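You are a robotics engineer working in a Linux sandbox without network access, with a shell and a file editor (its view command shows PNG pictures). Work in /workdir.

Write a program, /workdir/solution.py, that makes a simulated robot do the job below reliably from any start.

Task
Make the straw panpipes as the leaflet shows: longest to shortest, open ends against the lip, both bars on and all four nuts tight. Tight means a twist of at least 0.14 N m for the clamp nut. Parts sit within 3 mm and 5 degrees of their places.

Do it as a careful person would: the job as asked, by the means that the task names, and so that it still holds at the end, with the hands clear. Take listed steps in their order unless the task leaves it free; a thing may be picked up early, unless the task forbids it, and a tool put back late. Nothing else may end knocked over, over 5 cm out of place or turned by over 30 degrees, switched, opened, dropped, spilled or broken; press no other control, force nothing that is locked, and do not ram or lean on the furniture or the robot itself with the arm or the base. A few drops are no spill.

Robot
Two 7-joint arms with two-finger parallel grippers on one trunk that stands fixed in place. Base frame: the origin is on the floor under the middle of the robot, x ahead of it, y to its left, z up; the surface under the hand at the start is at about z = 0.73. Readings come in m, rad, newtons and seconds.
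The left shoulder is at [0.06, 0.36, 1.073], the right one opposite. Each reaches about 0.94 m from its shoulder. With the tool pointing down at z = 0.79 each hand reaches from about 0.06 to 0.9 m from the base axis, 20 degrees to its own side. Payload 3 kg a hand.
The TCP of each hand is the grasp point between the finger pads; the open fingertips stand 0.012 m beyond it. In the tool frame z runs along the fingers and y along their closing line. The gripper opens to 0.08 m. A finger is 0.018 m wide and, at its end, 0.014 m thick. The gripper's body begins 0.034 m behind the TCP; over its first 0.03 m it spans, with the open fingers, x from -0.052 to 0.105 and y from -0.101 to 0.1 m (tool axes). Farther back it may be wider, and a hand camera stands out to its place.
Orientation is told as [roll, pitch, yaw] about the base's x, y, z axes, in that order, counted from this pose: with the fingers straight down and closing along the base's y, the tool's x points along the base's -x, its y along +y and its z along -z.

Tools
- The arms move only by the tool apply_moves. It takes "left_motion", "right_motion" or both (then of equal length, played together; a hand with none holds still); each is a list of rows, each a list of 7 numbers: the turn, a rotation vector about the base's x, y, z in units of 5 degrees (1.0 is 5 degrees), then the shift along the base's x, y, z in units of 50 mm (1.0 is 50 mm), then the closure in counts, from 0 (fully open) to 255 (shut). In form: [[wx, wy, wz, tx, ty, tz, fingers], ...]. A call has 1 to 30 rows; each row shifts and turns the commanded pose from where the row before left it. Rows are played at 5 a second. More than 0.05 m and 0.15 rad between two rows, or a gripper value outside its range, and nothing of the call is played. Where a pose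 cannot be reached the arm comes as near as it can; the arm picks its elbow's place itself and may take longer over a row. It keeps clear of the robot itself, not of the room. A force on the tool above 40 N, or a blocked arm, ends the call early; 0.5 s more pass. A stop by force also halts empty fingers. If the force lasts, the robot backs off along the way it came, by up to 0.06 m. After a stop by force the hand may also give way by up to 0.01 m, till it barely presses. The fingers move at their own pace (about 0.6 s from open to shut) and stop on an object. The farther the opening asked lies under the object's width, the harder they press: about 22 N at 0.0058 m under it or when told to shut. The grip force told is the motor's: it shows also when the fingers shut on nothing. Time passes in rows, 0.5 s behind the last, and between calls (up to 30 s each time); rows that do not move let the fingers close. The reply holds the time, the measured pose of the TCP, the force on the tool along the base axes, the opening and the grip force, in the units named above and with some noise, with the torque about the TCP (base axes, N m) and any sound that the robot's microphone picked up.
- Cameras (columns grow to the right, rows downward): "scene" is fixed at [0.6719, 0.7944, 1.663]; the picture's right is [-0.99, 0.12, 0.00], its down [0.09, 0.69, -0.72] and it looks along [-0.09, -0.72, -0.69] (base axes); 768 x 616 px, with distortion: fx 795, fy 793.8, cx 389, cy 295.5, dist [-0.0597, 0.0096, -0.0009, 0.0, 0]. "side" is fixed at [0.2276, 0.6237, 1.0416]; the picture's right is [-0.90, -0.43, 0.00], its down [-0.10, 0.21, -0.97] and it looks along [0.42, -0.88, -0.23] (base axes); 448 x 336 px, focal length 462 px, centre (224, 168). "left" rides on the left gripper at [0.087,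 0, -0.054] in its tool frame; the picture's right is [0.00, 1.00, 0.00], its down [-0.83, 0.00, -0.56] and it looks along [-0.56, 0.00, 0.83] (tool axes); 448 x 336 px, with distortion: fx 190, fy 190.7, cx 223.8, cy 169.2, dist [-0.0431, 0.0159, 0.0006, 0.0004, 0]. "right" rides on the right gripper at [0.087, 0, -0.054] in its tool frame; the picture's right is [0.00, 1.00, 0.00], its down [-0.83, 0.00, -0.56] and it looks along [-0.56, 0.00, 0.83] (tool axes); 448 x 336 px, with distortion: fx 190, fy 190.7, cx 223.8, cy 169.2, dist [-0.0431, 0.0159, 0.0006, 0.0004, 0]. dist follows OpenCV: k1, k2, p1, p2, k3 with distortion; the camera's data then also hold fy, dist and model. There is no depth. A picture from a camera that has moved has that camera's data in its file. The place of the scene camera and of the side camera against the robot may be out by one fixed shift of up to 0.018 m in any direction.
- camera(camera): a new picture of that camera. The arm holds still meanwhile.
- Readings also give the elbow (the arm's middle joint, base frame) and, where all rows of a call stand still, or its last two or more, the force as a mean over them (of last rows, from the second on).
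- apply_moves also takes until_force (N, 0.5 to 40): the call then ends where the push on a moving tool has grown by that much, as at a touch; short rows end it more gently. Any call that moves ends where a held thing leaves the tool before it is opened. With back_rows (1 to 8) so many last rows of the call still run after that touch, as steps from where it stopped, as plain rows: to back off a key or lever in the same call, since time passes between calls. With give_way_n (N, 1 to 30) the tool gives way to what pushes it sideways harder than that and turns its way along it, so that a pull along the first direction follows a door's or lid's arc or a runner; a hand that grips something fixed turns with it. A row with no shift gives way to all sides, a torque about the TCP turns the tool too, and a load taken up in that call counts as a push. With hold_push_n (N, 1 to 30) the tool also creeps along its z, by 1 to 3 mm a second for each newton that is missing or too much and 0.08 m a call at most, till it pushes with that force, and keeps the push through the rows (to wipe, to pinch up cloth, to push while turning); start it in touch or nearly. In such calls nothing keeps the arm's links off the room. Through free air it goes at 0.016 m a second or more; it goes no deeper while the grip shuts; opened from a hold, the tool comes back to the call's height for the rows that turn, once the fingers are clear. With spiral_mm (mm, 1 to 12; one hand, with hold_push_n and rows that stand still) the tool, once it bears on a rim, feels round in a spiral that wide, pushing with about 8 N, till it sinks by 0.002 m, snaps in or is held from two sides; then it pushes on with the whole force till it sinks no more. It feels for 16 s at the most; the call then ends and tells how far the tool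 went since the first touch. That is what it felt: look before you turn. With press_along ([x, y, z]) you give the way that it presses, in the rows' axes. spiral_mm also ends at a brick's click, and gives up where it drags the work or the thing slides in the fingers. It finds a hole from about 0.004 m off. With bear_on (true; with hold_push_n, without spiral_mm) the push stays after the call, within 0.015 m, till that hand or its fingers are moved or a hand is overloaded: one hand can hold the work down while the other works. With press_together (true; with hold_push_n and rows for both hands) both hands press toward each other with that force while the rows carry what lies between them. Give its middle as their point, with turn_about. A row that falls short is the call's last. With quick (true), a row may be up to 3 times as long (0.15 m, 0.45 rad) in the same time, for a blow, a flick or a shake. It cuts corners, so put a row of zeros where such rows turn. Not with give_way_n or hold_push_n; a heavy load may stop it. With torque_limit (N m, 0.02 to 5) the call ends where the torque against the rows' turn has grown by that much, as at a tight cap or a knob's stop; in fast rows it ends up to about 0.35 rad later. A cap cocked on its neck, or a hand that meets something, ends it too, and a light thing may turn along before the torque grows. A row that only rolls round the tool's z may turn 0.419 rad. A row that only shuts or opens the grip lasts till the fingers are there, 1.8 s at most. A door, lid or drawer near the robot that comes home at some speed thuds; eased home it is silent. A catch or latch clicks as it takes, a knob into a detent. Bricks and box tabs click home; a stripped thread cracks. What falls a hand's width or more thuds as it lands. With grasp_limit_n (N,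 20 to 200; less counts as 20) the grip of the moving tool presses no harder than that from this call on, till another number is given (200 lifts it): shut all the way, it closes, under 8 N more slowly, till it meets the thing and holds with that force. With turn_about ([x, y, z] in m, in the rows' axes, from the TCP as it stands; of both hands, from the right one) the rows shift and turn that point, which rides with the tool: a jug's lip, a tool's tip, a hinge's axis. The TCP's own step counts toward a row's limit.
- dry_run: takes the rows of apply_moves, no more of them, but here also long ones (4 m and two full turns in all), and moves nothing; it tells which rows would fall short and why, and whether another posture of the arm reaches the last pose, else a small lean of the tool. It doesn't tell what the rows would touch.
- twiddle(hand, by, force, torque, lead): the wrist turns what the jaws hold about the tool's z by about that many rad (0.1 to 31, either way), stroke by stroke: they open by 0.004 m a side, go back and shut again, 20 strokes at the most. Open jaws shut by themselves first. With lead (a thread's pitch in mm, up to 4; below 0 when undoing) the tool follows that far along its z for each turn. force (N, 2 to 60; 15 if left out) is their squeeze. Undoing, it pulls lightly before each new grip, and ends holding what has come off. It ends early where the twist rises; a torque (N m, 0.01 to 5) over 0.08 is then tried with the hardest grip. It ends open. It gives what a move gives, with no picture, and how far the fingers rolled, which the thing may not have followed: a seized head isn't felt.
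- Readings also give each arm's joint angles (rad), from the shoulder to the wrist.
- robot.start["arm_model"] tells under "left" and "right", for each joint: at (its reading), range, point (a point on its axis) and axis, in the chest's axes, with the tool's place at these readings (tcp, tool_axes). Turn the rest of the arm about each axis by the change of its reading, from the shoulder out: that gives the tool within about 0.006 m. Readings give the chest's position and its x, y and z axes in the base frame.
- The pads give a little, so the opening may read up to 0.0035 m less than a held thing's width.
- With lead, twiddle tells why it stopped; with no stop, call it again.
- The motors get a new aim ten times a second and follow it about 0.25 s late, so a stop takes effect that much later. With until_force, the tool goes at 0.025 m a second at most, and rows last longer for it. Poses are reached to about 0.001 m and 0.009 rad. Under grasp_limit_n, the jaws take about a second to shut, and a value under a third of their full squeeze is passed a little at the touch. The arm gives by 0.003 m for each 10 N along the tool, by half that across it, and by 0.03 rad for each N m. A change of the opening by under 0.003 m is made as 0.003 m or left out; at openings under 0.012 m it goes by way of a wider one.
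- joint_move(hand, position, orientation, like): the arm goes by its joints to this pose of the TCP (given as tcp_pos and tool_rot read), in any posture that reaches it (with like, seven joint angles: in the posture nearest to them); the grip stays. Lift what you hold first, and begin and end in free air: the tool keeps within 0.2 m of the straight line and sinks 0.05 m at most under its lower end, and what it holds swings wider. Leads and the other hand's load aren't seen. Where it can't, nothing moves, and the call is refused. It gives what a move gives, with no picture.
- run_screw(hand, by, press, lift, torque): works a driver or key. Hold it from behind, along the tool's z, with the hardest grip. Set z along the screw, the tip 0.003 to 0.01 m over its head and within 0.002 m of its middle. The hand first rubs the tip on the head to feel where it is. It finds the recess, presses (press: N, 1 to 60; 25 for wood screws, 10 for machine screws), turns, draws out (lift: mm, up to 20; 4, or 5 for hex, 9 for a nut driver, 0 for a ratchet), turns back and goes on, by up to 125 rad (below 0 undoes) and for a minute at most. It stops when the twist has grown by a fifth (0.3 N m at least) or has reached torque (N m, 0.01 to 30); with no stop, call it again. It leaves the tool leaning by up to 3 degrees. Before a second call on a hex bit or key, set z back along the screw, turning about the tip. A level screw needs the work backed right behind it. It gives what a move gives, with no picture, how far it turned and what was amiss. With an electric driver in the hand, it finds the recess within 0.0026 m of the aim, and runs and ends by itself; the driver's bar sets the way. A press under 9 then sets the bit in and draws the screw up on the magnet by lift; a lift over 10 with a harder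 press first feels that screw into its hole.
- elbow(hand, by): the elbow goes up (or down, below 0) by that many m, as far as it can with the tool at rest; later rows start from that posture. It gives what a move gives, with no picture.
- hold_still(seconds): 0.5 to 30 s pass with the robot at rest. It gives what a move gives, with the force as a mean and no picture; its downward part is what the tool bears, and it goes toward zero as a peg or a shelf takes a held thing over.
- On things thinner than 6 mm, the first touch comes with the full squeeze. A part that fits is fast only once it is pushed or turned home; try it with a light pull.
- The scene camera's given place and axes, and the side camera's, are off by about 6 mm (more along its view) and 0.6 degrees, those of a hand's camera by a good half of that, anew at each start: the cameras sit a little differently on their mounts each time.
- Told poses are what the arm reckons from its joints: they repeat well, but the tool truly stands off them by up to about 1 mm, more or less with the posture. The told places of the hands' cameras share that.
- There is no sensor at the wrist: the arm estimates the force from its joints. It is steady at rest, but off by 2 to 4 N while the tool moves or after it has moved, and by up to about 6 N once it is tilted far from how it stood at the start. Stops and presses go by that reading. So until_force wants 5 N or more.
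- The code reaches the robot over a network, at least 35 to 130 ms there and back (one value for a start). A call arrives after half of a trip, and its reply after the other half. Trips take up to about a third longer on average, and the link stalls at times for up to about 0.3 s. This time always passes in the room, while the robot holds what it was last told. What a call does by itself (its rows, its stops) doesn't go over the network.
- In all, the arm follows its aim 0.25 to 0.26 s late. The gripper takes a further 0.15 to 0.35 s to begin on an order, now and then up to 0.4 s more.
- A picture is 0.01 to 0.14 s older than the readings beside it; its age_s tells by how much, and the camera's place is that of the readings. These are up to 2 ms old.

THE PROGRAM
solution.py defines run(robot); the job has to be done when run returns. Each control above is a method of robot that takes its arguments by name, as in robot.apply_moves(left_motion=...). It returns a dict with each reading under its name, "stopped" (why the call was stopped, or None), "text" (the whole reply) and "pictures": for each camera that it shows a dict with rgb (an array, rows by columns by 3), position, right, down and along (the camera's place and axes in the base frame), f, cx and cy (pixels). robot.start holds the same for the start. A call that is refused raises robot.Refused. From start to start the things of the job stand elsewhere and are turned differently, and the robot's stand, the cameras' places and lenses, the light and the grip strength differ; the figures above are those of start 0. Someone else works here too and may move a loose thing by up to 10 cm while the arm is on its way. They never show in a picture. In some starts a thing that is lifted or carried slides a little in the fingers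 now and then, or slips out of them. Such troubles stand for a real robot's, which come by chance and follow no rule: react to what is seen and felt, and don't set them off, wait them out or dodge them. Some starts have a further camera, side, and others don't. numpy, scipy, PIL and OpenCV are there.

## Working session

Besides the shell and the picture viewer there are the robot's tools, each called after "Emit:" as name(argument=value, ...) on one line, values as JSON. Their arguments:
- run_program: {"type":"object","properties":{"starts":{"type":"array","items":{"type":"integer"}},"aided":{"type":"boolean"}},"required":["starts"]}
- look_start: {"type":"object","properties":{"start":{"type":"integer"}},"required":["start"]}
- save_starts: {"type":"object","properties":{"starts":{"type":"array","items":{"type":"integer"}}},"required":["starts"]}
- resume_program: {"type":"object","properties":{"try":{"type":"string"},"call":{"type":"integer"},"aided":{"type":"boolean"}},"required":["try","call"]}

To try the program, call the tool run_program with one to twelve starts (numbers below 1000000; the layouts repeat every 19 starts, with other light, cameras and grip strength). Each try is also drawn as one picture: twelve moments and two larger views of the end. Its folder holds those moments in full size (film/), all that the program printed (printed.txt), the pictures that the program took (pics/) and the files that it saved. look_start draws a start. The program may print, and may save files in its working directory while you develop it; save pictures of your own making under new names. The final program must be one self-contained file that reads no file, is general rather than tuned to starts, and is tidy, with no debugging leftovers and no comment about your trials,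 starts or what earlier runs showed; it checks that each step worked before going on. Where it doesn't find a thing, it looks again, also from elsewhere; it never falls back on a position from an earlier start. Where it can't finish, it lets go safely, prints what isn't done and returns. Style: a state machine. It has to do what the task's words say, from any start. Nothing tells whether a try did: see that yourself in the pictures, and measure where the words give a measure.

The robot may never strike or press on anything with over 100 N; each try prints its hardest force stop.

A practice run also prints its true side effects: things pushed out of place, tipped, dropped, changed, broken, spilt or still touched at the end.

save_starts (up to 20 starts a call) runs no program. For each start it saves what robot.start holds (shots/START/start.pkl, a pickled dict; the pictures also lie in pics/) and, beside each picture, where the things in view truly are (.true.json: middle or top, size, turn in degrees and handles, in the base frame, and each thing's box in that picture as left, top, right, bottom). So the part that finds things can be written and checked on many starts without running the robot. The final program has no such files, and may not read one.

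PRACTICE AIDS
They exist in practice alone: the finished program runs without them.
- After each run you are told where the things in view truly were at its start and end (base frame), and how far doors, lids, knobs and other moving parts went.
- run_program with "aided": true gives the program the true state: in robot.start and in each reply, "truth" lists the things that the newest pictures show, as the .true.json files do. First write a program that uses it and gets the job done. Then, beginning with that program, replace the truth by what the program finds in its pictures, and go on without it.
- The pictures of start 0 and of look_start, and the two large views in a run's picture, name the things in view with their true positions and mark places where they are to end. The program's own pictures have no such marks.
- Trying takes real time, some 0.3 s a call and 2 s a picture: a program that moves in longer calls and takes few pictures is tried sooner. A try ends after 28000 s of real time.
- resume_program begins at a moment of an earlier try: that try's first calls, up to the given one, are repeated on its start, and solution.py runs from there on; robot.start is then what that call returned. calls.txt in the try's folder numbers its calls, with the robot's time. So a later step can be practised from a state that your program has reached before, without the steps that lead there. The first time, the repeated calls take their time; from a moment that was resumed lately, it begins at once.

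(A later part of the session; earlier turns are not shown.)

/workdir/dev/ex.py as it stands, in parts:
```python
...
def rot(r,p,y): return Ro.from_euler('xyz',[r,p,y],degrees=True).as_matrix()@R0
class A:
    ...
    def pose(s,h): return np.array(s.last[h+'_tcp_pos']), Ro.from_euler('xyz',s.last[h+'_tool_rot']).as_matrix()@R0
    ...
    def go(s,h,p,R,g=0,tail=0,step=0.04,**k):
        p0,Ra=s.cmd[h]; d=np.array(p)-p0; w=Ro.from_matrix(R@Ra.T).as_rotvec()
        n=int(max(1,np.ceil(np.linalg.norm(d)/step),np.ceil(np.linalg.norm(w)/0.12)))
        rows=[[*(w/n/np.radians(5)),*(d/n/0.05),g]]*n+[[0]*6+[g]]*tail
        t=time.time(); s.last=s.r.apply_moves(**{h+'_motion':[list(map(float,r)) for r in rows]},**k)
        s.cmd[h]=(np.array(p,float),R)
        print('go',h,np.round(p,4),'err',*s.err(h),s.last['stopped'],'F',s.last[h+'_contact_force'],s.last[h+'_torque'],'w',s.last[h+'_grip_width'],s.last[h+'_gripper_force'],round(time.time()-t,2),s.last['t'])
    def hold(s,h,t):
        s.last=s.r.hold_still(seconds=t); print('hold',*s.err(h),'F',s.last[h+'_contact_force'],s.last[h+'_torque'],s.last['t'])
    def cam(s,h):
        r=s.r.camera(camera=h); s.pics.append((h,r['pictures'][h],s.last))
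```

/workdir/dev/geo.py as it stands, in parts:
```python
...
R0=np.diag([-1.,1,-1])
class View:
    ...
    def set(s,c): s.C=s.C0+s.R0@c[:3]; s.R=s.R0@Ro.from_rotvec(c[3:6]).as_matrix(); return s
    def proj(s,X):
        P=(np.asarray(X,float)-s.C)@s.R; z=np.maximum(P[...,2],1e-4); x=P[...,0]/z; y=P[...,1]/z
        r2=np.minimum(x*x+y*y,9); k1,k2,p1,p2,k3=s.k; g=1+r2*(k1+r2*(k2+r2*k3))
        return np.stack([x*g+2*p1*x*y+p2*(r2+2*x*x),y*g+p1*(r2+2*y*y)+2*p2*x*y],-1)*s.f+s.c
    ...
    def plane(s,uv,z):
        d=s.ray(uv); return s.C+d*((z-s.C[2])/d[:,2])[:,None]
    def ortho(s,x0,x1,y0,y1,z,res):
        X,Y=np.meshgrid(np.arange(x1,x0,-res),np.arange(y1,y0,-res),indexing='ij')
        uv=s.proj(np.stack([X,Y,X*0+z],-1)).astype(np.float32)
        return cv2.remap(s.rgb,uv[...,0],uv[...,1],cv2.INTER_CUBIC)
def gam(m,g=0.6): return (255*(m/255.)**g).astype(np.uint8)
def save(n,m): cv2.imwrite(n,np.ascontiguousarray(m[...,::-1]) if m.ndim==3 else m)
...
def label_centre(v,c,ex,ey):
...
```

```bash
cd /workdir; cat > /tmp/a.py <<'E'
exec(open('/workdir/dev/geo.py').read())
P=pickle.load(open('runs/004_start0/pics2.pkl','rb'))[:24]
c0=np.load('dev/c0.npy')
ex=np.array([1.,0,0]);ey=np.array([0,1.,0])
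def pts(p): 
    k=np.arange(11); return np.stack([p[6]+np.sin(p[9])*(k-5)*p[10],p[7]-np.cos(p[9])*(k-5)*p[10],k*0+p[8]],1)
V=[View(p[1],c0) for p in P]; obs=[]
for i,v in enumerate(V):
    S=[]
    for k in range(11):
        q=label_centre(v,pts(c0)[k],ex,ey)
        if q is not None: S.append(q[1])
        if q is not None and all(abs(np.array(q[1])-0.0188)<0.0015): obs.append((i,k,v.proj(q[0]),q[1]))
    if S: print(i,len(S),np.median(S,0),end=';')
def res(p):
    X=pts(p); [v.set(p[:6]) for v in V]
    return np.concatenate([V[i].proj(X[k])-uv for i,k,uv,_ in obs])
for mode in (0,1,2):
    V=[View(p[1]) for p in P]
    if mode:
        Rt=[Ro.from_euler('xyz',p[2]['right_tool_rot']).as_matrix()@R0 for p in P]
        M=Ro.from_matrix([a.T@v.R0 for a,v in zip(Rt,V)]).mean().as_matrix()
        m=np.mean([a.T@(v.C0-p[2]['right_tcp_pos']) for a,v,p in zip(Rt,V,P)],0)
        for a,v,p in zip(Rt,V,P):
            if mode==1: v.R0=a@M
            v.C0=p[2]['right_tcp_pos']+v.R0@M.T@m
    r=least_squares(res,c0,loss='soft_l1',f_scale=0.3,x_scale=1e-3)
    print(); print(mode,r.x*1000, np.median(np.abs(r.fun)),r.cost)
    e=res(r.x).reshape(-1,2); X=pts(r.x)
    for i in range(24):
        d=[V[i].plane(uv,r.x[8])[0]-X[k] for j,k,uv,_ in obs if j==i]
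        if d: print(i,len(d),np.round(np.median(d,0)[:2]*1000,2),end=';')
    if mode==0: np.save('dev/c0.npy',r.x)
E
python3 /tmp/a.py
```

```text
0 11 [0.0177 0.0191];1 11 [0.0182 0.019 ];2 11 [0.0178 0.019 ];3 11 [0.0187 0.0192];4 4 [0.0176 0.0191];5 7 [0.0177 0.0192];6 8 [0.0178 0.0189];7 11 [0.0176 0.0192];8 11 [0.0187 0.0192];9 11 [0.0199 0.0192];10 10 [0.0184 0.0191];11 11 [0.019  0.0192];12 10 [0.0194 0.0192];13 8 [0.0193 0.0189];14 5 [0.0178 0.0192];15 5 [0.0176 0.0192];16 8 [0.0178 0.0193];17 9 [0.0175 0.019 ];21 11 [0.0184 0.0191];22 9 [0.0187 0.019 ];23 9 [0.0183 0.019 ];
0 [  -1.971     3.2165   -2.2726    1.6787   -3.4625   -1.872   632.0891 -219.7617  736.6116    0.7275   23.9923] 0.20449071420316756 13.008704789541834
0 11 [0.29 0.06];1 11 [-0.25  0.09];2 11 [-0.03 -0.11];3 8 [-0.72  0.21];4 4 [ 0.23 -0.28];5 7 [0.14 0.14];6 8 [ 0.27 -0.19];7 11 [-0.23  0.16];8 8 [-0.51  0.03];9 10 [0.33 0.23];10 10 [-0.23  0.11];11 11 [0.16 0.16];12 9 [ 0.27 -0.27];13 8 [ 0.36 -0.13];14 3 [-0.54  0.13];15 5 [-0.08 -0.09];16 6 [ 0.37 -0.05];17 9 [0.21 0.06];21 11 [ 0.12 -0.12];22 9 [-0.24 -0.09];23 8 [-0.12 -0.03];
1 [  -2.127     3.3372   -2.398     1.4068   -3.9236   -1.9999  632.4389 -220.2123  736.6867    0.194    23.999 ] 0.21340729079452103 13.710695723282285
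0 11 [ 0.27 -0.13];1 11 [-0.17 -0.14];2 11 [ 0.01 -0.01];3 8 [-0.64 -0.36];4 4 [ 0.18 -0.32];5 7 [-0.18  0.17];6 8 [0.35 0.08];7 11 [-0.03  0.17];8 8 [-0.57  0.02];9 10 [ 0.59 -0.09];10 10 [-0.06  0.18];11 11 [-0.18  0.  ];12 9 [0.31 0.01];13 8 [ 0.38 -0.3 ];14 3 [-0.83  0.12];15 5 [0.08 0.09];16 6 [0.12 0.21];17 9 [0.3  0.05];21 11 [ 0.16 -0.33];22 9 [-0.19 -0.06];23 8 [ 0.04 -0.02];
2 [  -2.0983    3.4063   -2.5906    1.385    -3.8354   -2.049   632.3829 -220.1675  736.9581    0.3562   23.992 ] 0.1865161968783795 12.985764711027867
0 11 [ 0.24 -0.09];1 11 [-0.14  0.02];2 11 [-0.05 -0.05];3 8 [-0.56 -0.23];4 4 [ 0.15 -0.24];5 7 [-0.07  0.1 ];6 8 [0.41 0.16];7 11 [-0.13  0.08];8 8 [-0.66  0.09];9 10 [ 0.54 -0.19];10 10 [-0.1   0.13];11 11 [-0.14 -0.04];12 9 [0.27 0.09];13 8 [ 0.51 -0.19];14 3 [-0.85  0.09];15 5 [0.08 0.03];16 6 [0.1  0.23];17 9 [ 0.37 -0.04];21 11 [ 0.05 -0.41];22 9 [-0.17 -0.06];23 8 [0.09 0.09];
```

```bash
cd /workdir; cat > /tmp/a.py <<'E'
exec(open('/workdir/dev/geo.py').read())
P=pickle.load(open('runs/004_start0/pics2.pkl','rb'))[:24]
c0=np.load('dev/c0.npy')
V=[View(p[1],c0) for p in P]
def mo(ids,x0,x1,y0,y1,z,res=0.0002):
    return np.mean([V[i].ortho(x0,x1,y0,y1,z,res).astype(float) for i in ids],0)
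def grid(m,x1,y1,res,t):
    m=gam(np.clip(m*1.5,0,255),0.7).copy()
    for x in np.arange(np.floor(x1*100)/100,x1-m.shape[0]*res,-0.01):
        r=int(round((x1-x)/res)); m[r,:8]=(0,255,255); cv2.putText(m,'%d'%round(x*1000),(10,r+4),0,0.35,(0,255,255),1)
    for y in np.arange(np.floor(y1*100)/100,y1-m.shape[1]*res,-0.01):
        r=int(round((y1-y)/res)); m[:8,r]=(0,255,255); cv2.putText(m,'%d'%round(-y*1000),(r-10,20),0,0.35,(0,255,255),1)
    cv2.putText(m,t,(200,m.shape[0]-8),0,0.6,(255,255,255),2)
    return m
T=[grid(mo([4,5,6,7,8,9,10],0.63,0.73,-0.39,-0.30,z),0.73,-0.30,0.0002,'%.3f'%z) for z in (0.736,0.740,0.744,0.748,0.752,0.756,0.760,0.775)]
save('/tmp/m0.png',np.vstack([np.hstack(T[:4]),np.hstack(T[4:])]))
E
python3 /tmp/a.py
```

```text
(no output)
```

View /tmp/m0.png

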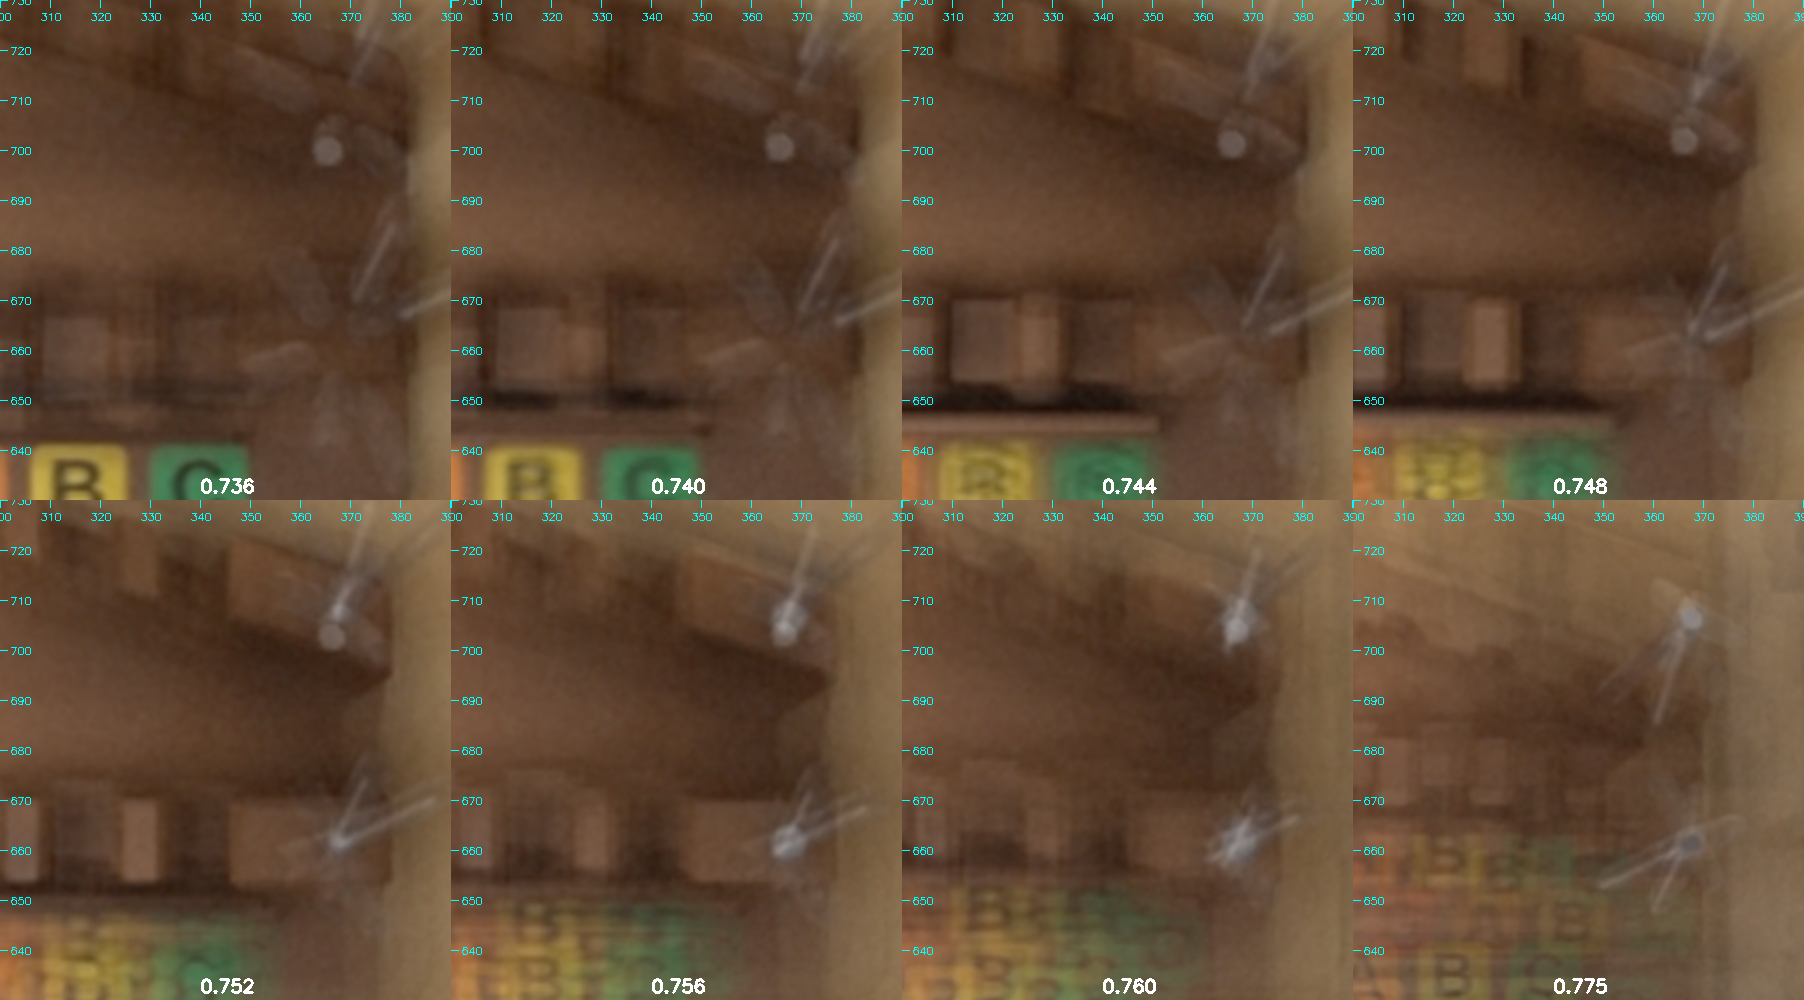

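```bash
cd /workdir; cat >> dev/geo.py <<'E'
def grid(m,x1,y1,res,t,gain=1.5):
    m=gam(np.clip(m*gain,0,255),0.7).copy()
    for x in np.arange(np.floor(x1*100)/100,x1-m.shape[0]*res,-0.01):
        r=int(round((x1-x)/res)); m[r:r+1,:8]=(0,255,255); cv2.putText(m,'%d'%round(x*1000),(10,r+4),0,0.35,(0,255,255),1)
    for y in np.arange(np.floor(y1*100)/100,y1-m.shape[1]*res,-0.01):
        r=int(round((y1-y)/res)); m[:8,r:r+1]=(0,255,255); cv2.putText(m,'%d'%round(-y*1000),(r-10,20),0,0.35,(0,255,255),1)
    cv2.putText(m,t,(100,m.shape[0]-8),0,0.5,(255,255,255),1)
    return m
E
cat > /tmp/a.py <<'E'
exec(open('/workdir/dev/geo.py').read())
P=pickle.load(open('runs/004_start0/pics2.pkl','rb'))[:24]
c0=np.load('dev/c0.npy')
V=[View(p[1],c0) for p in P]
def mo(ids,x,y,z,res=0.0001,h=0.015):
    return grid(np.mean([V[i].ortho(x-h,x+h,y-h,y+h,z,res).astype(float) for i in ids],0)[:300,:300],x+h,y+h,res,'%.4f'%z)
rows=[]
rows.append([mo([12,13,14,15,16,17],0.662,-0.0725,z) for z in (0.752,0.754,0.756,0.758,0.773,0.775)])
rows.append([mo([2,3,13,14,18,19],0.805,-0.0725,z) for z in (0.752,0.754,0.756,0.758,0.773,0.775)])
rows.append([mo([5,6,7,8,9,10],0.655,-0.335,z) for z in (0.742,0.743,0.744,0.745,0.746,0.750)])
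save('/tmp/m0.png',np.vstack([np.hstack(r) for r in rows]))
up=lambda m,f:cv2.resize(gam(np.clip(m*1.8,0,255),0.7),None,fx=f,fy=f,interpolation=cv2.INTER_CUBIC)
save('/tmp/m1.png',np.vstack([np.hstack([up(V[8].rgb[90:190,160:310],6),up(V[10].rgb[130:230,150:300],6)]),np.hstack([up(V[20].rgb[10:110,150:300],6),up(V[20].rgb[110:210,0:150],6)])]))
E
python3 /tmp/a.py
```

```text
(no output)
```

View /tmp/m0.png

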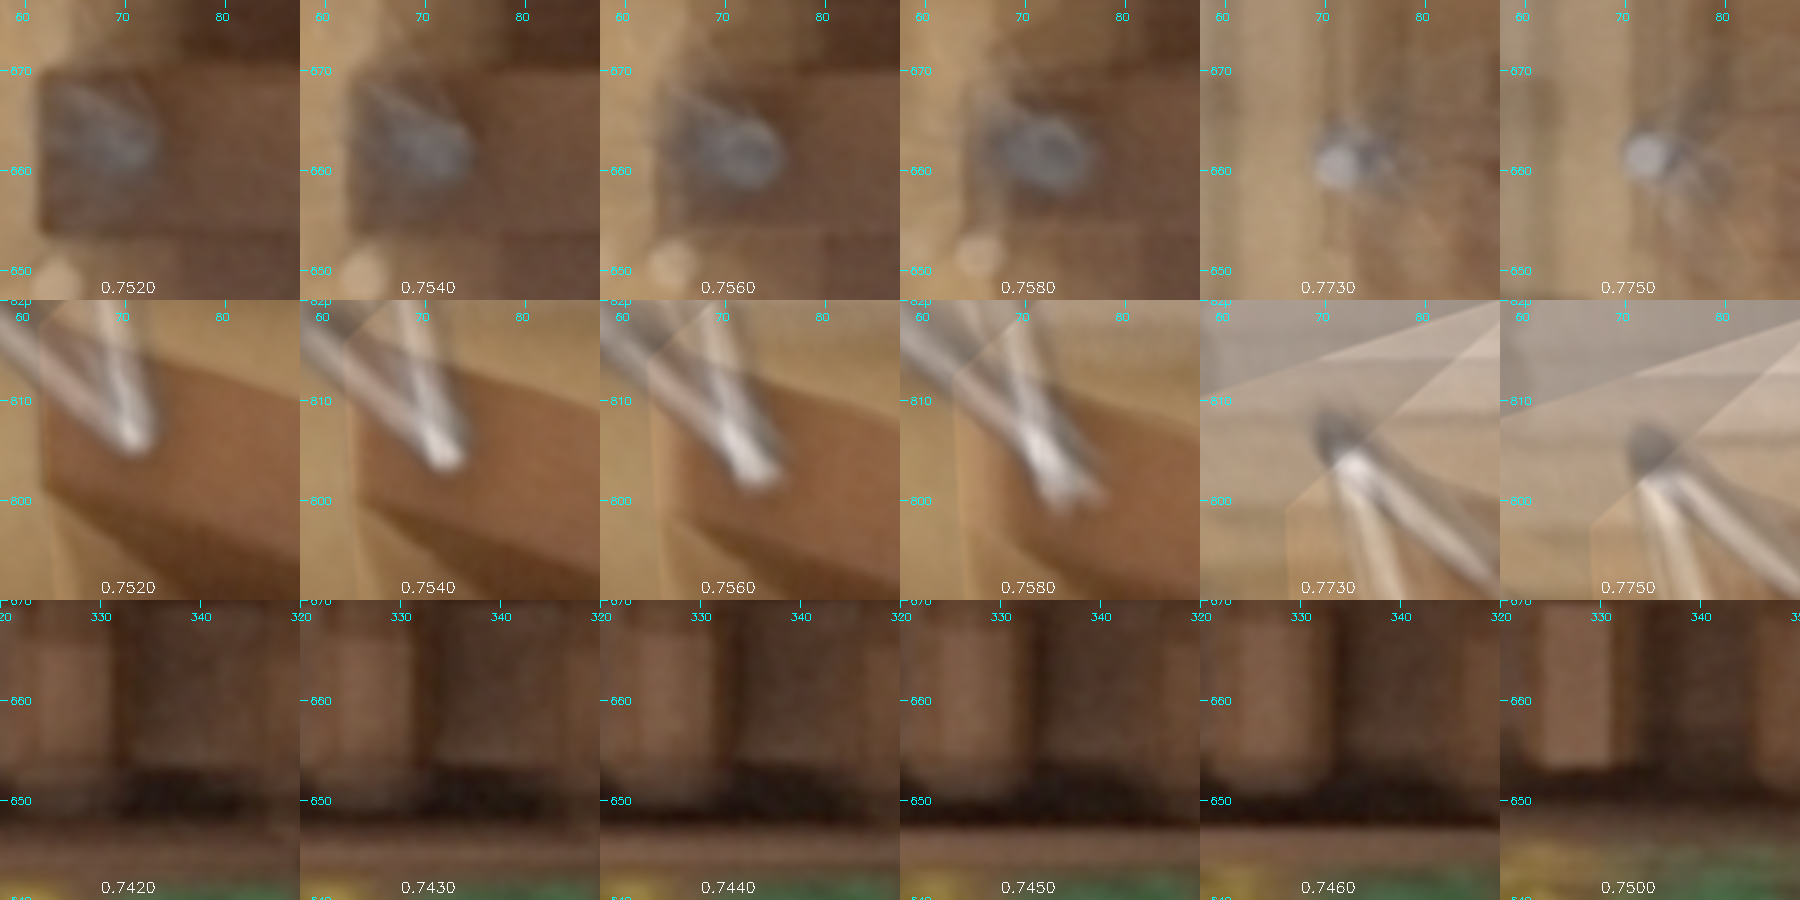

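View /tmp/m1.png

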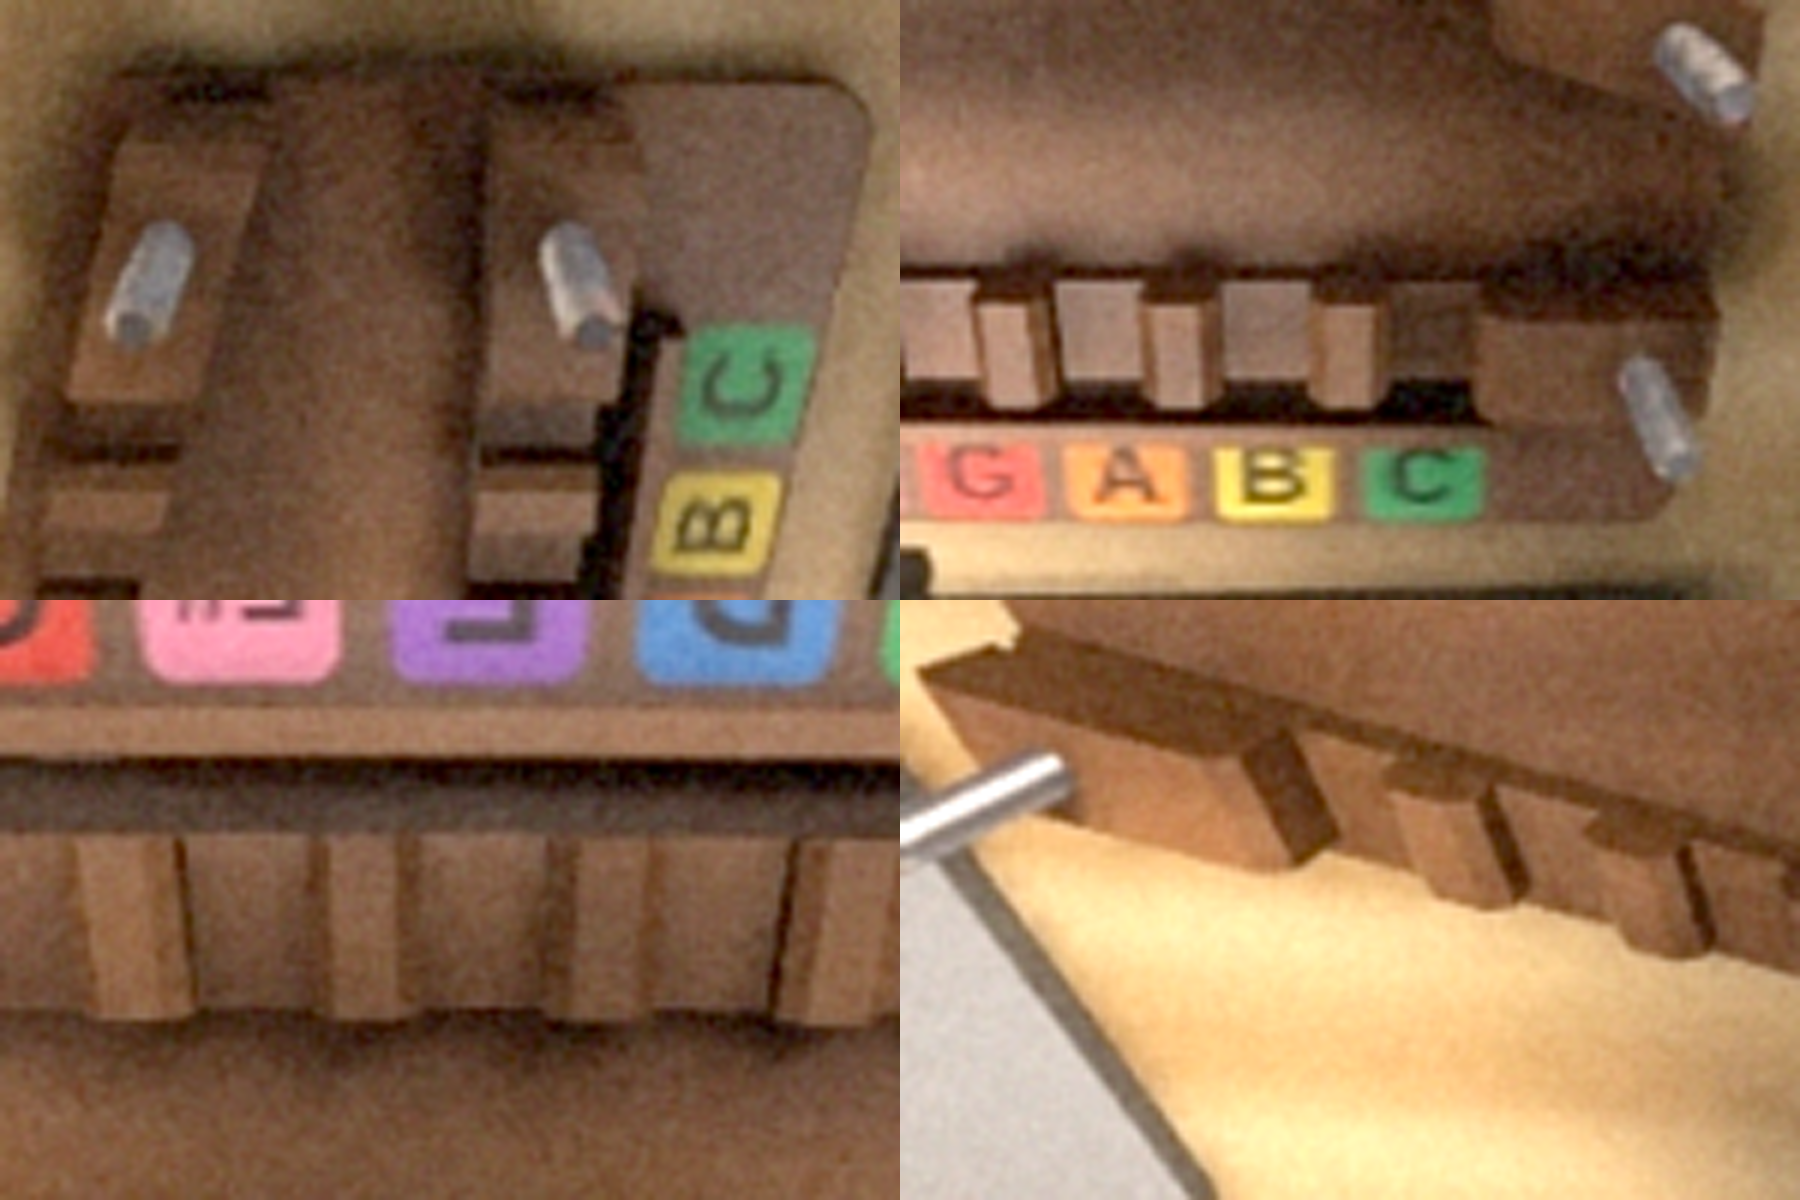

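```bash
cd /workdir; cat >> dev/ex.py <<'E'
    def sync(s,h): s.cmd[h]=s.pose(h)
    def grip(s,h,g,**k): s.go(h,*s.cmd[h],g,**k)
def G(w): return float(np.clip(255*(1-w/0.08),0,255))
E
cat > solution.py <<'E'
exec(open('/workdir/dev/ex.py').read())
def run(robot):
    a=A(robot); h='right'; V=rot(0,0,0)
    T=robot.start['truth']
    a.go('left',[0.45,0.35,1.05],V)
    a.go(h,[0.46,-0.3,0.76],V,G(0.02))
    a.go(h,[0.46,-0.3,0.735],V,G(0.02),step=0.002,until_force=5); a.hold(h,0.5); print(a.last['text'][:100],a.pose(h)[0]); a.sync(h)
    a.go(h,[0.46,-0.3,0.82],V,G(0.02))
    S=sorted([t for t in T if 'straw' in t['name']],key=lambda t:-t['size'][2])
    for k,(i,zg,zp) in enumerate([(0,0.757,0.758),(2,0.757,0.763),(8,0.759,0.767)]):
        t=S[i]; L=t['size'][2]; yaw=t['yaw']+90; d=np.array([np.cos(np.radians(yaw)),np.sin(np.radians(yaw)),0])
        s=0.045
        p=np.array(t['centre'])+d*(s-L/2); R=rot(0,0,yaw)
        a.go(h,[*p[:2],0.80],R,G(0.03)); a.go(h,[*p[:2],zg],R,G(0.03),step=0.015); a.cam(h)
        a.grip(h,255,grasp_limit_n=20); a.cam(h)
        a.go(h,[*p[:2],0.80],R,255,step=0.015); a.cam(h)
        q=[0.6475+s+0.001,-0.1-0.024*k]
        a.go(h,[*q,0.80],V,255); a.go(h,[*q,0.775],V,255,step=0.015); a.cam(h)
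        a.go(h,[*q,zp],V,255,step=0.004,until_force=6); a.cam(h)
        a.grip(h,G(0.016)); a.cam(h)
        a.go(h,[*q,0.80],V,G(0.016),step=0.015); a.cam(h)
    pickle.dump(a.pics,open('pics3.pkl','wb'))
E
```

```text
(no output)
```

Emit:
run_program(starts=[0], aided=true)

```text
start 0: the program ran to its end; ended at 53 s after 53 calls; force stops 0; side effects: none; picture: runs/006_start0/film.png
truly, at the start (base frame, m): panpipe frame middle [0.724, -0.22, 0.752], turned -90.0 degrees; long straw pipe middle [0.652, -0.478, 0.75], turned -89.0 degrees; long straw pipe middle [0.643, 0.121, 0.75], turned -90.0 degrees; long straw pipe middle [0.631, -0.605, 0.75], turned -89.0 degrees; long straw pipe middle [0.628, 0.205, 0.75], turned -90.0 degrees; long straw pipe middle [0.619, 0.037, 0.75], turned -90.0 degrees; long straw pipe middle [0.608, -0.521, 0.749], turned -89.0 degrees; long straw pipe middle [0.604, -0.005, 0.75], turned -90.0 degrees; short straw pipe middle [0.6, 0.163, 0.75], turned -90.0 degrees; short straw pipe middle [0.592, -0.563, 0.75], turned -89.0 degrees; short straw pipe middle [0.589, 0.079, 0.75], turned -90.0 degrees; short straw pipe middle [0.583, -0.437, 0.75], turned -89.0 degrees; clamp bar middle [0.541, -0.22, 0.748], turned -88.0 degrees; clamp bar middle [0.585, -0.219, 0.748], turned -88.0 degrees; clamp nut middle [0.798, 0.025, 0.743], turned -90.0 degrees; clamp nut middle [0.824, -0.501, 0.738], turned -47.0 degrees
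truly, at the end (base frame, m): panpipe frame middle [0.723, -0.219, 0.752], turned -90.0 degrees; long straw pipe middle [0.756, -0.097, 0.759], turned -89.0 degrees; long straw pipe middle [0.643, 0.121, 0.75], turned -90.0 degrees; long straw pipe middle [0.736, -0.123, 0.748], turned -90.0 degrees; long straw pipe middle [0.628, 0.205, 0.75], turned -90.0 degrees; long straw pipe middle [0.619, 0.037, 0.75], turned -90.0 degrees; long straw pipe middle [0.609, -0.521, 0.749], turned -89.0 degrees; long straw pipe middle [0.604, -0.005, 0.75], turned -90.0 degrees; short straw pipe middle [0.6, 0.163, 0.75], turned -90.0 degrees; short straw pipe middle [0.592, -0.565, 0.75], turned -89.0 degrees; short straw pipe middle [0.589, 0.079, 0.75], turned -90.0 degrees; short straw pipe middle [0.583, -0.437, 0.75], turned -89.0 degrees; clamp bar middle [0.541, -0.22, 0.748], turned -88.0 degrees; clamp bar middle [0.585, -0.219, 0.748], turned -88.0 degrees; clamp nut middle [0.798, 0.025, 0.743], turned -90.0 degrees; clamp nut middle [0.824, -0.501, 0.738], turned -47.0 degrees
057  0.757 ] err [ 0.3936 -0.267   2.1   ] [-1.9328 -4.0329 -1.4573] None F [-1.5, -0.9, 0.7] [0.13, -0.01, 0.15] w 0.0105 21.9 1.2 28.3
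go right [ 0.589  -0.6057  0.8   ] err [-0.2064 -0.267   2.3   ] [-1.9663 -2.0332 -1.4553] None F [-0.6, -2.2, 0.9] [0.23, -0.02, 0.15] w 0.0105 21.9 1.37 29.5
go right [ 0.6935 -0.124   0.8   ] err [-0.2 -0.1  2. ] [ 0.002  2.    -2.   ] None F [-1.6, -0.8, 2.5] [0.14, -0.09, 0.06] w 0.0105 21.6 2.89 32.8
go right [ 0.6935 -0.124   0.775 ] err [-0.2  0.2  2.4] [ 2.     2.    -0.002] None F [-0.5, 1.1, 1.4] [-0.05, 0.07, 0.16] w 0.0105 21.5 0.91 33.8
go right [ 0.6935 -0.124   0.763 ] err [-0.7  0.2  6.5] [ 2.     2.    -0.002] stopped in row 4 (right hand): the force on the tool changed by as much as was asked; the commanded pose now lies on the row's line, as far along as the tool got F [-2.0, -0.1, 3.1] [0.04, -0.09, 0.15] w 0.0105 22.1 1.49 35.2
go right [ 0.6935 -0.124   0.763 ] err [-0.5  0.   6.7] [ 2.002  1.998 -2.002] None F [-1.8, -0.9, 3.6] [0.04, -0.1, 0.13] w 0.0154 0.0 1.36 36.5
go right [ 0.6935 -0.124   0.8   ] err [-0.4  0.5  7. ] [ 2.     2.    -0.002] None F [-1.6, -1.4, 1.2] [0.19, -0.13, 0.07] w 0.0157 0.2 1.01 37.7
go right [ 0.5885 -0.5631  0.8   ] err [0.2995 0.1611 6.6   ] [ 2.0342 -1.9653 -0.4513] None F [-1.5, -1.4, 1.3] [0.24, 0.05, 0.03] w 0.0297 0.0 2.06 41.1
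go right [ 0.5885 -0.5631  0.759 ] err [0.3995 0.6611 6.9   ] [ 1.9997  0.0345 -0.4533] None F [-0.8, -1.9, 1.7] [0.31, 0.1, 0.28] w 0.0297 0.1 1.07 42.3
go right [ 0.5885 -0.5631  0.759 ] err [0.1995 0.6611 8.6   ] [ 2.0342 -1.9653 -0.4513] None F [-2.5, 0.2, 6.2] [0.14, 0.05, 0.17] w 0.0 16.8 1.31 43.7
go right [ 0.5885 -0.5631  0.8   ] err [-0.1005  0.4611  6.9   ] [ 2.0342 -1.9653 -0.4513] None F [-1.5, -0.6, 0.5] [0.15, -0.03, -0.02] w 0.0 17.1 1.19 45.0
go right [ 0.6935 -0.148   0.8   ] err [-0.4  0.4  5.9] [-5.      3.      0.0075] None F [-0.2, -0.8, 0.4] [0.16, 0.07, 0.07] w 0.0 17.4 1.8 47.8
go right [ 0.6935 -0.148   0.775 ] err [-0.4  0.2  7. ] [-1.  0.  0.] None F [-1.1, 0.1, 1.3] [0.08, 0.0, 0.07] w 0.0 17.7 1.02 48.8
go right [ 0.6935 -0.148   0.767 ] err [0.2 0.1 6.8] [-1.  0.  0.] None F [-1.9, 0.2, 1.6] [0.05, -0.07, 0.01] w 0.0 16.7 0.78 50.0
go right [ 0.6935 -0.148   0.767 ] err [0.1 0.  6.7] [-1.  0.  0.] None F [-1.9, 0.2, 1.7] [0.06, -0.07, 0.01] w 0.0161 0.0 0.74 51.2
go right [ 0.6935 -0.148   0.8   ] err [-0.2 -0.2  6.2] [-1.     2.     0.001] None F [-0.2, -1.5, 2.1] [0.25, 0.12, 0.09] w 0.0161 0.0 0.79 52.5
```

```bash
cd /workdir; cat > dev/mont.py <<'E'
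import sys,cv2,glob,numpy as np
d=sys.argv[1]; a=int(sys.argv[2]); b=int(sys.argv[3]); n=int(sys.argv[4]) if len(sys.argv)>4 else 4; f=float(sys.argv[5]) if len(sys.argv)>5 else 1
F=[x for x in sorted(glob.glob(f'/workdir/runs/{d}*/pics/*.png')) if '000_' not in x][a:b]
ims=[]
for x in F:
    m=cv2.resize(cv2.imread(x),(int(448*f),int(336*f)),interpolation=cv2.INTER_CUBIC); m=(255*(m/255.)**0.7).astype(np.uint8)
    cv2.putText(m,x.split('/')[-1][:-4],(5,m.shape[0]-5),0,0.5,(0,255,255),1); ims.append(m)
while len(ims)%n: ims.append(ims[0]*0)
cv2.imwrite('/tmp/m.png',np.vstack([np.hstack(ims[i:i+n]) for i in range(0,len(ims),n)]))
E
sed -E 's/err \[[^]]*\] \[[^]]*\]//' runs/006_start0/printed.txt | cut -c1-130; python3 dev/mont.py 006 0 21 7 0.6
```

```text
go left [0.45 0.35 1.05]  None F [-1.5, 1.7, 1.0] [-0.16, -0.14, -0.07] w 0.0801 0.1 1.46 2.1
go right [ 0.46 -0.3   0.76]  None F [-1.6, -0.3, 1.8] [0.13, -0.1, 0.1] w 0.0203 0.0 1.3 4.1
go right [ 0.46  -0.3    0.735]  stopped in row 12 (right hand): the force on the tool changed by as much as was asked; the comman
hold [ 0.3 -0.4  7.2] [0. 1. 0.] F [-0.1, -0.6, 2.4] [0.07, 0.12, 0.04] 8.2
t: 8.2
left_tcp_pos: [0.4509, 0.3493, 1.0498]
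left_tool_rot: [0.0, 0.0, 0.0]
left_contact_force: [-1 [ 0.4603 -0.3004  0.7422]
go right [ 0.46 -0.3   0.82]  None F [-1.4, -1.7, 2.1] [0.19, -0.03, 0.13] w 0.0203 0.1 0.69 9.1
go right [ 0.5875 -0.4791  0.8   ]  None F [-1.0, 0.5, 1.0] [0.1, 0.07, 0.14] w 0.0304 0.1 1.18 10.9
go right [ 0.5875 -0.4791  0.757 ]  None F [-0.9, -0.4, 1.9] [0.19, 0.1, 0.09] w 0.0304 0.0 0.82 12.1
go right [ 0.5875 -0.4791  0.757 ]  None F [-0.9, -0.5, 1.6] [0.2, 0.11, 0.09] w 0.0109 22.1 1.22 13.3
go right [ 0.5875 -0.4791  0.8   ]  None F [-0.8, -0.1, -1.2] [0.09, 0.06, 0.01] w 0.0109 21.6 1.56 14.6
go right [ 0.6935 -0.1     0.8   ]  None F [-2.2, -0.8, 0.7] [0.09, -0.07, 0.09] w 0.0109 21.6 2.98 17.2
go right [ 0.6935 -0.1     0.775 ]  None F [-1.8, -0.2, 3.2] [0.05, -0.04, 0.09] w 0.0109 22.0 1.48 18.2
go right [ 0.6935 -0.1     0.758 ]  stopped in row 5 (right hand): the force on the tool changed by as much as was asked; the comm
go right [ 0.6935 -0.1     0.758 ]  None F [-0.7, -0.2, 2.4] [0.02, 0.01, 0.09] w 0.0157 0.1 1.02 21.3
go right [ 0.6935 -0.1     0.8   ]  None F [-1.3, -1.1, 1.7] [0.23, -0.04, 0.08] w 0.0157 0.0 0.78 22.6
go right [ 0.589  -0.6057  0.8   ]  None F [-2.5, 1.1, 1.8] [-0.04, -0.04, 0.13] w 0.0297 0.0 1.92 25.8
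go right [ 0.589  -0.6057  0.757 ]  None F [-1.5, -0.6, 1.2] [0.11, -0.01, 0.14] w 0.0297 0.0 0.8 27.1
go right [ 0.589  -0.6057  0.757 ]  None F [-1.5, -0.9, 0.7] [0.13, -0.01, 0.15] w 0.0105 21.9 1.2 28.3
go right [ 0.589  -0.6057  0.8   ]  None F [-0.6, -2.2, 0.9] [0.23, -0.02, 0.15] w 0.0105 21.9 1.37 29.5
go right [ 0.6935 -0.124   0.8   ]  None F [-1.6, -0.8, 2.5] [0.14, -0.09, 0.06] w 0.0105 21.6 2.89 32.8
go right [ 0.6935 -0.124   0.775 ]  None F [-0.5, 1.1, 1.4] [-0.05, 0.07, 0.16] w 0.0105 21.5 0.91 33.8
go right [ 0.6935 -0.124   0.763 ]  stopped in row 4 (right hand): the force on the tool changed by as much as was asked; the comm
go right [ 0.6935 -0.124   0.763 ]  None F [-1.8, -0.9, 3.6] [0.04, -0.1, 0.13] w 0.0154 0.0 1.36 36.5
go right [ 0.6935 -0.124   0.8   ]  None F [-1.6, -1.4, 1.2] [0.19, -0.13, 0.07] w 0.0157 0.2 1.01 37.7
go right [ 0.5885 -0.5631  0.8   ]  None F [-1.5, -1.4, 1.3] [0.24, 0.05, 0.03] w 0.0297 0.0 2.06 41.1
go right [ 0.5885 -0.5631  0.759 ]  None F [-0.8, -1.9, 1.7] [0.31, 0.1, 0.28] w 0.0297 0.1 1.07 42.3
go right [ 0.5885 -0.5631  0.759 ]  None F [-2.5, 0.2, 6.2] [0.14, 0.05, 0.17] w 0.0 16.8 1.31 43.7
go right [ 0.5885 -0.5631  0.8   ]  None F [-1.5, -0.6, 0.5] [0.15, -0.03, -0.02] w 0.0 17.1 1.19 45.0
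go right [ 0.6935 -0.148   0.8   ]  None F [-0.2, -0.8, 0.4] [0.16, 0.07, 0.07] w 0.0 17.4 1.8 47.8
go right [ 0.6935 -0.148   0.775 ]  None F [-1.1, 0.1, 1.3] [0.08, 0.0, 0.07] w 0.0 17.7 1.02 48.8
go right [ 0.6935 -0.148   0.767 ]  None F [-1.9, 0.2, 1.6] [0.05, -0.07, 0.01] w 0.0 16.7 0.78 50.0
go right [ 0.6935 -0.148   0.767 ]  None F [-1.9, 0.2, 1.7] [0.06, -0.07, 0.01] w 0.0161 0.0 0.74 51.2
go right [ 0.6935 -0.148   0.8   ]  None F [-0.2, -1.5, 2.1] [0.25, 0.12, 0.09] w 0.0161 0.0 0.79 52.5
```

View /tmp/m.png

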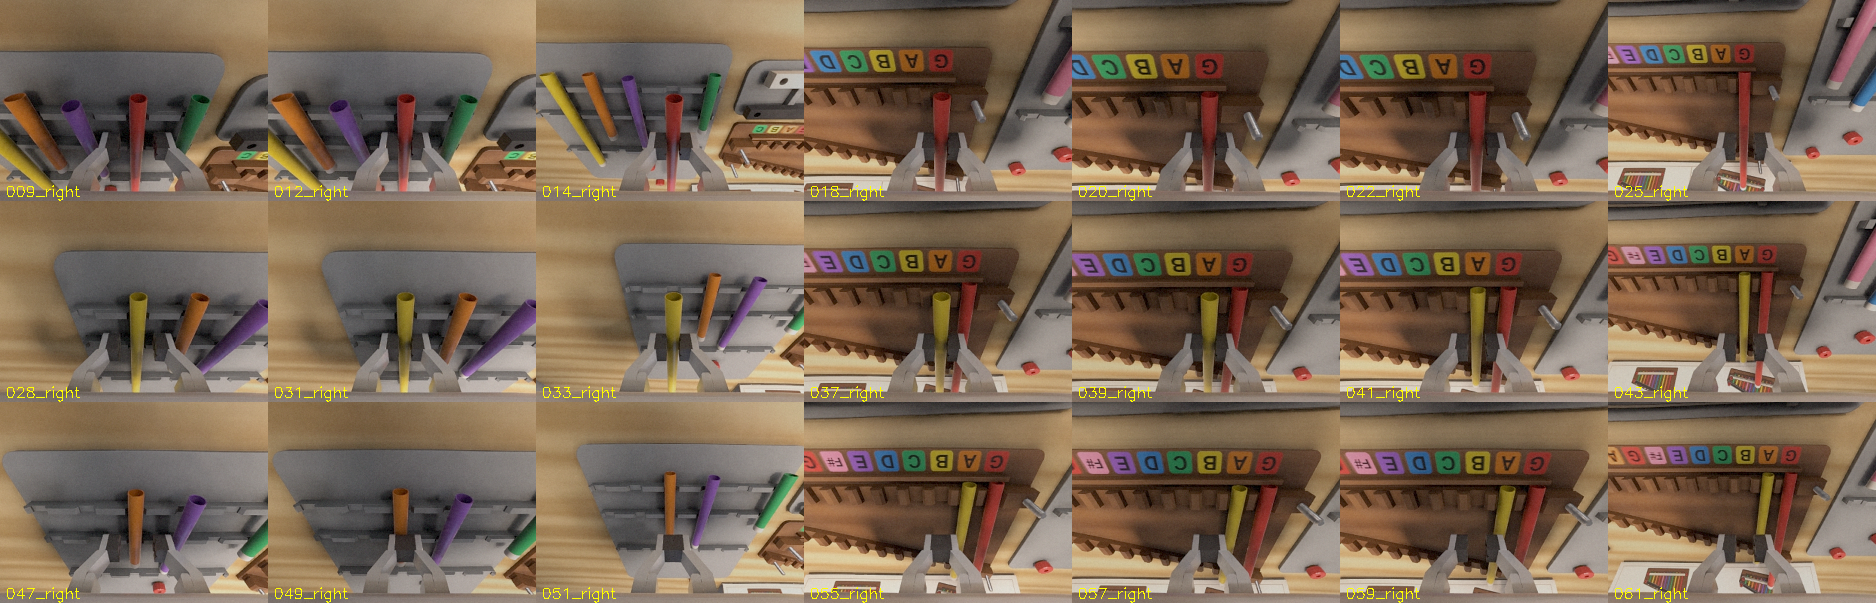

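```bash
cd /workdir; grep -n "0.758 \]" runs/006_start0/printed.txt | cut -c1-100;  grep -n "0.758 \]" runs/006_start0/printed.txt | sed 's/.* F / F /'; python3 dev/mont.py 006 3 7 2 2
```

```text
16:go right [ 0.6935 -0.1     0.758 ] err [-0.2 -0.2  2.4] [ 3.     -3.      0.0045] stopped in row 
17:go right [ 0.6935 -0.1     0.758 ] err [-0.3 -0.2  2.3] [ 3.     -3.      0.0045] None F [-0.7, -
 F [-0.7, -0.2, 2.5] [0.02, 0.02, 0.09] w 0.0109 21.8 2.29 20.1
 F [-0.7, -0.2, 2.4] [0.02, 0.01, 0.09] w 0.0157 0.1 1.02 21.3
```

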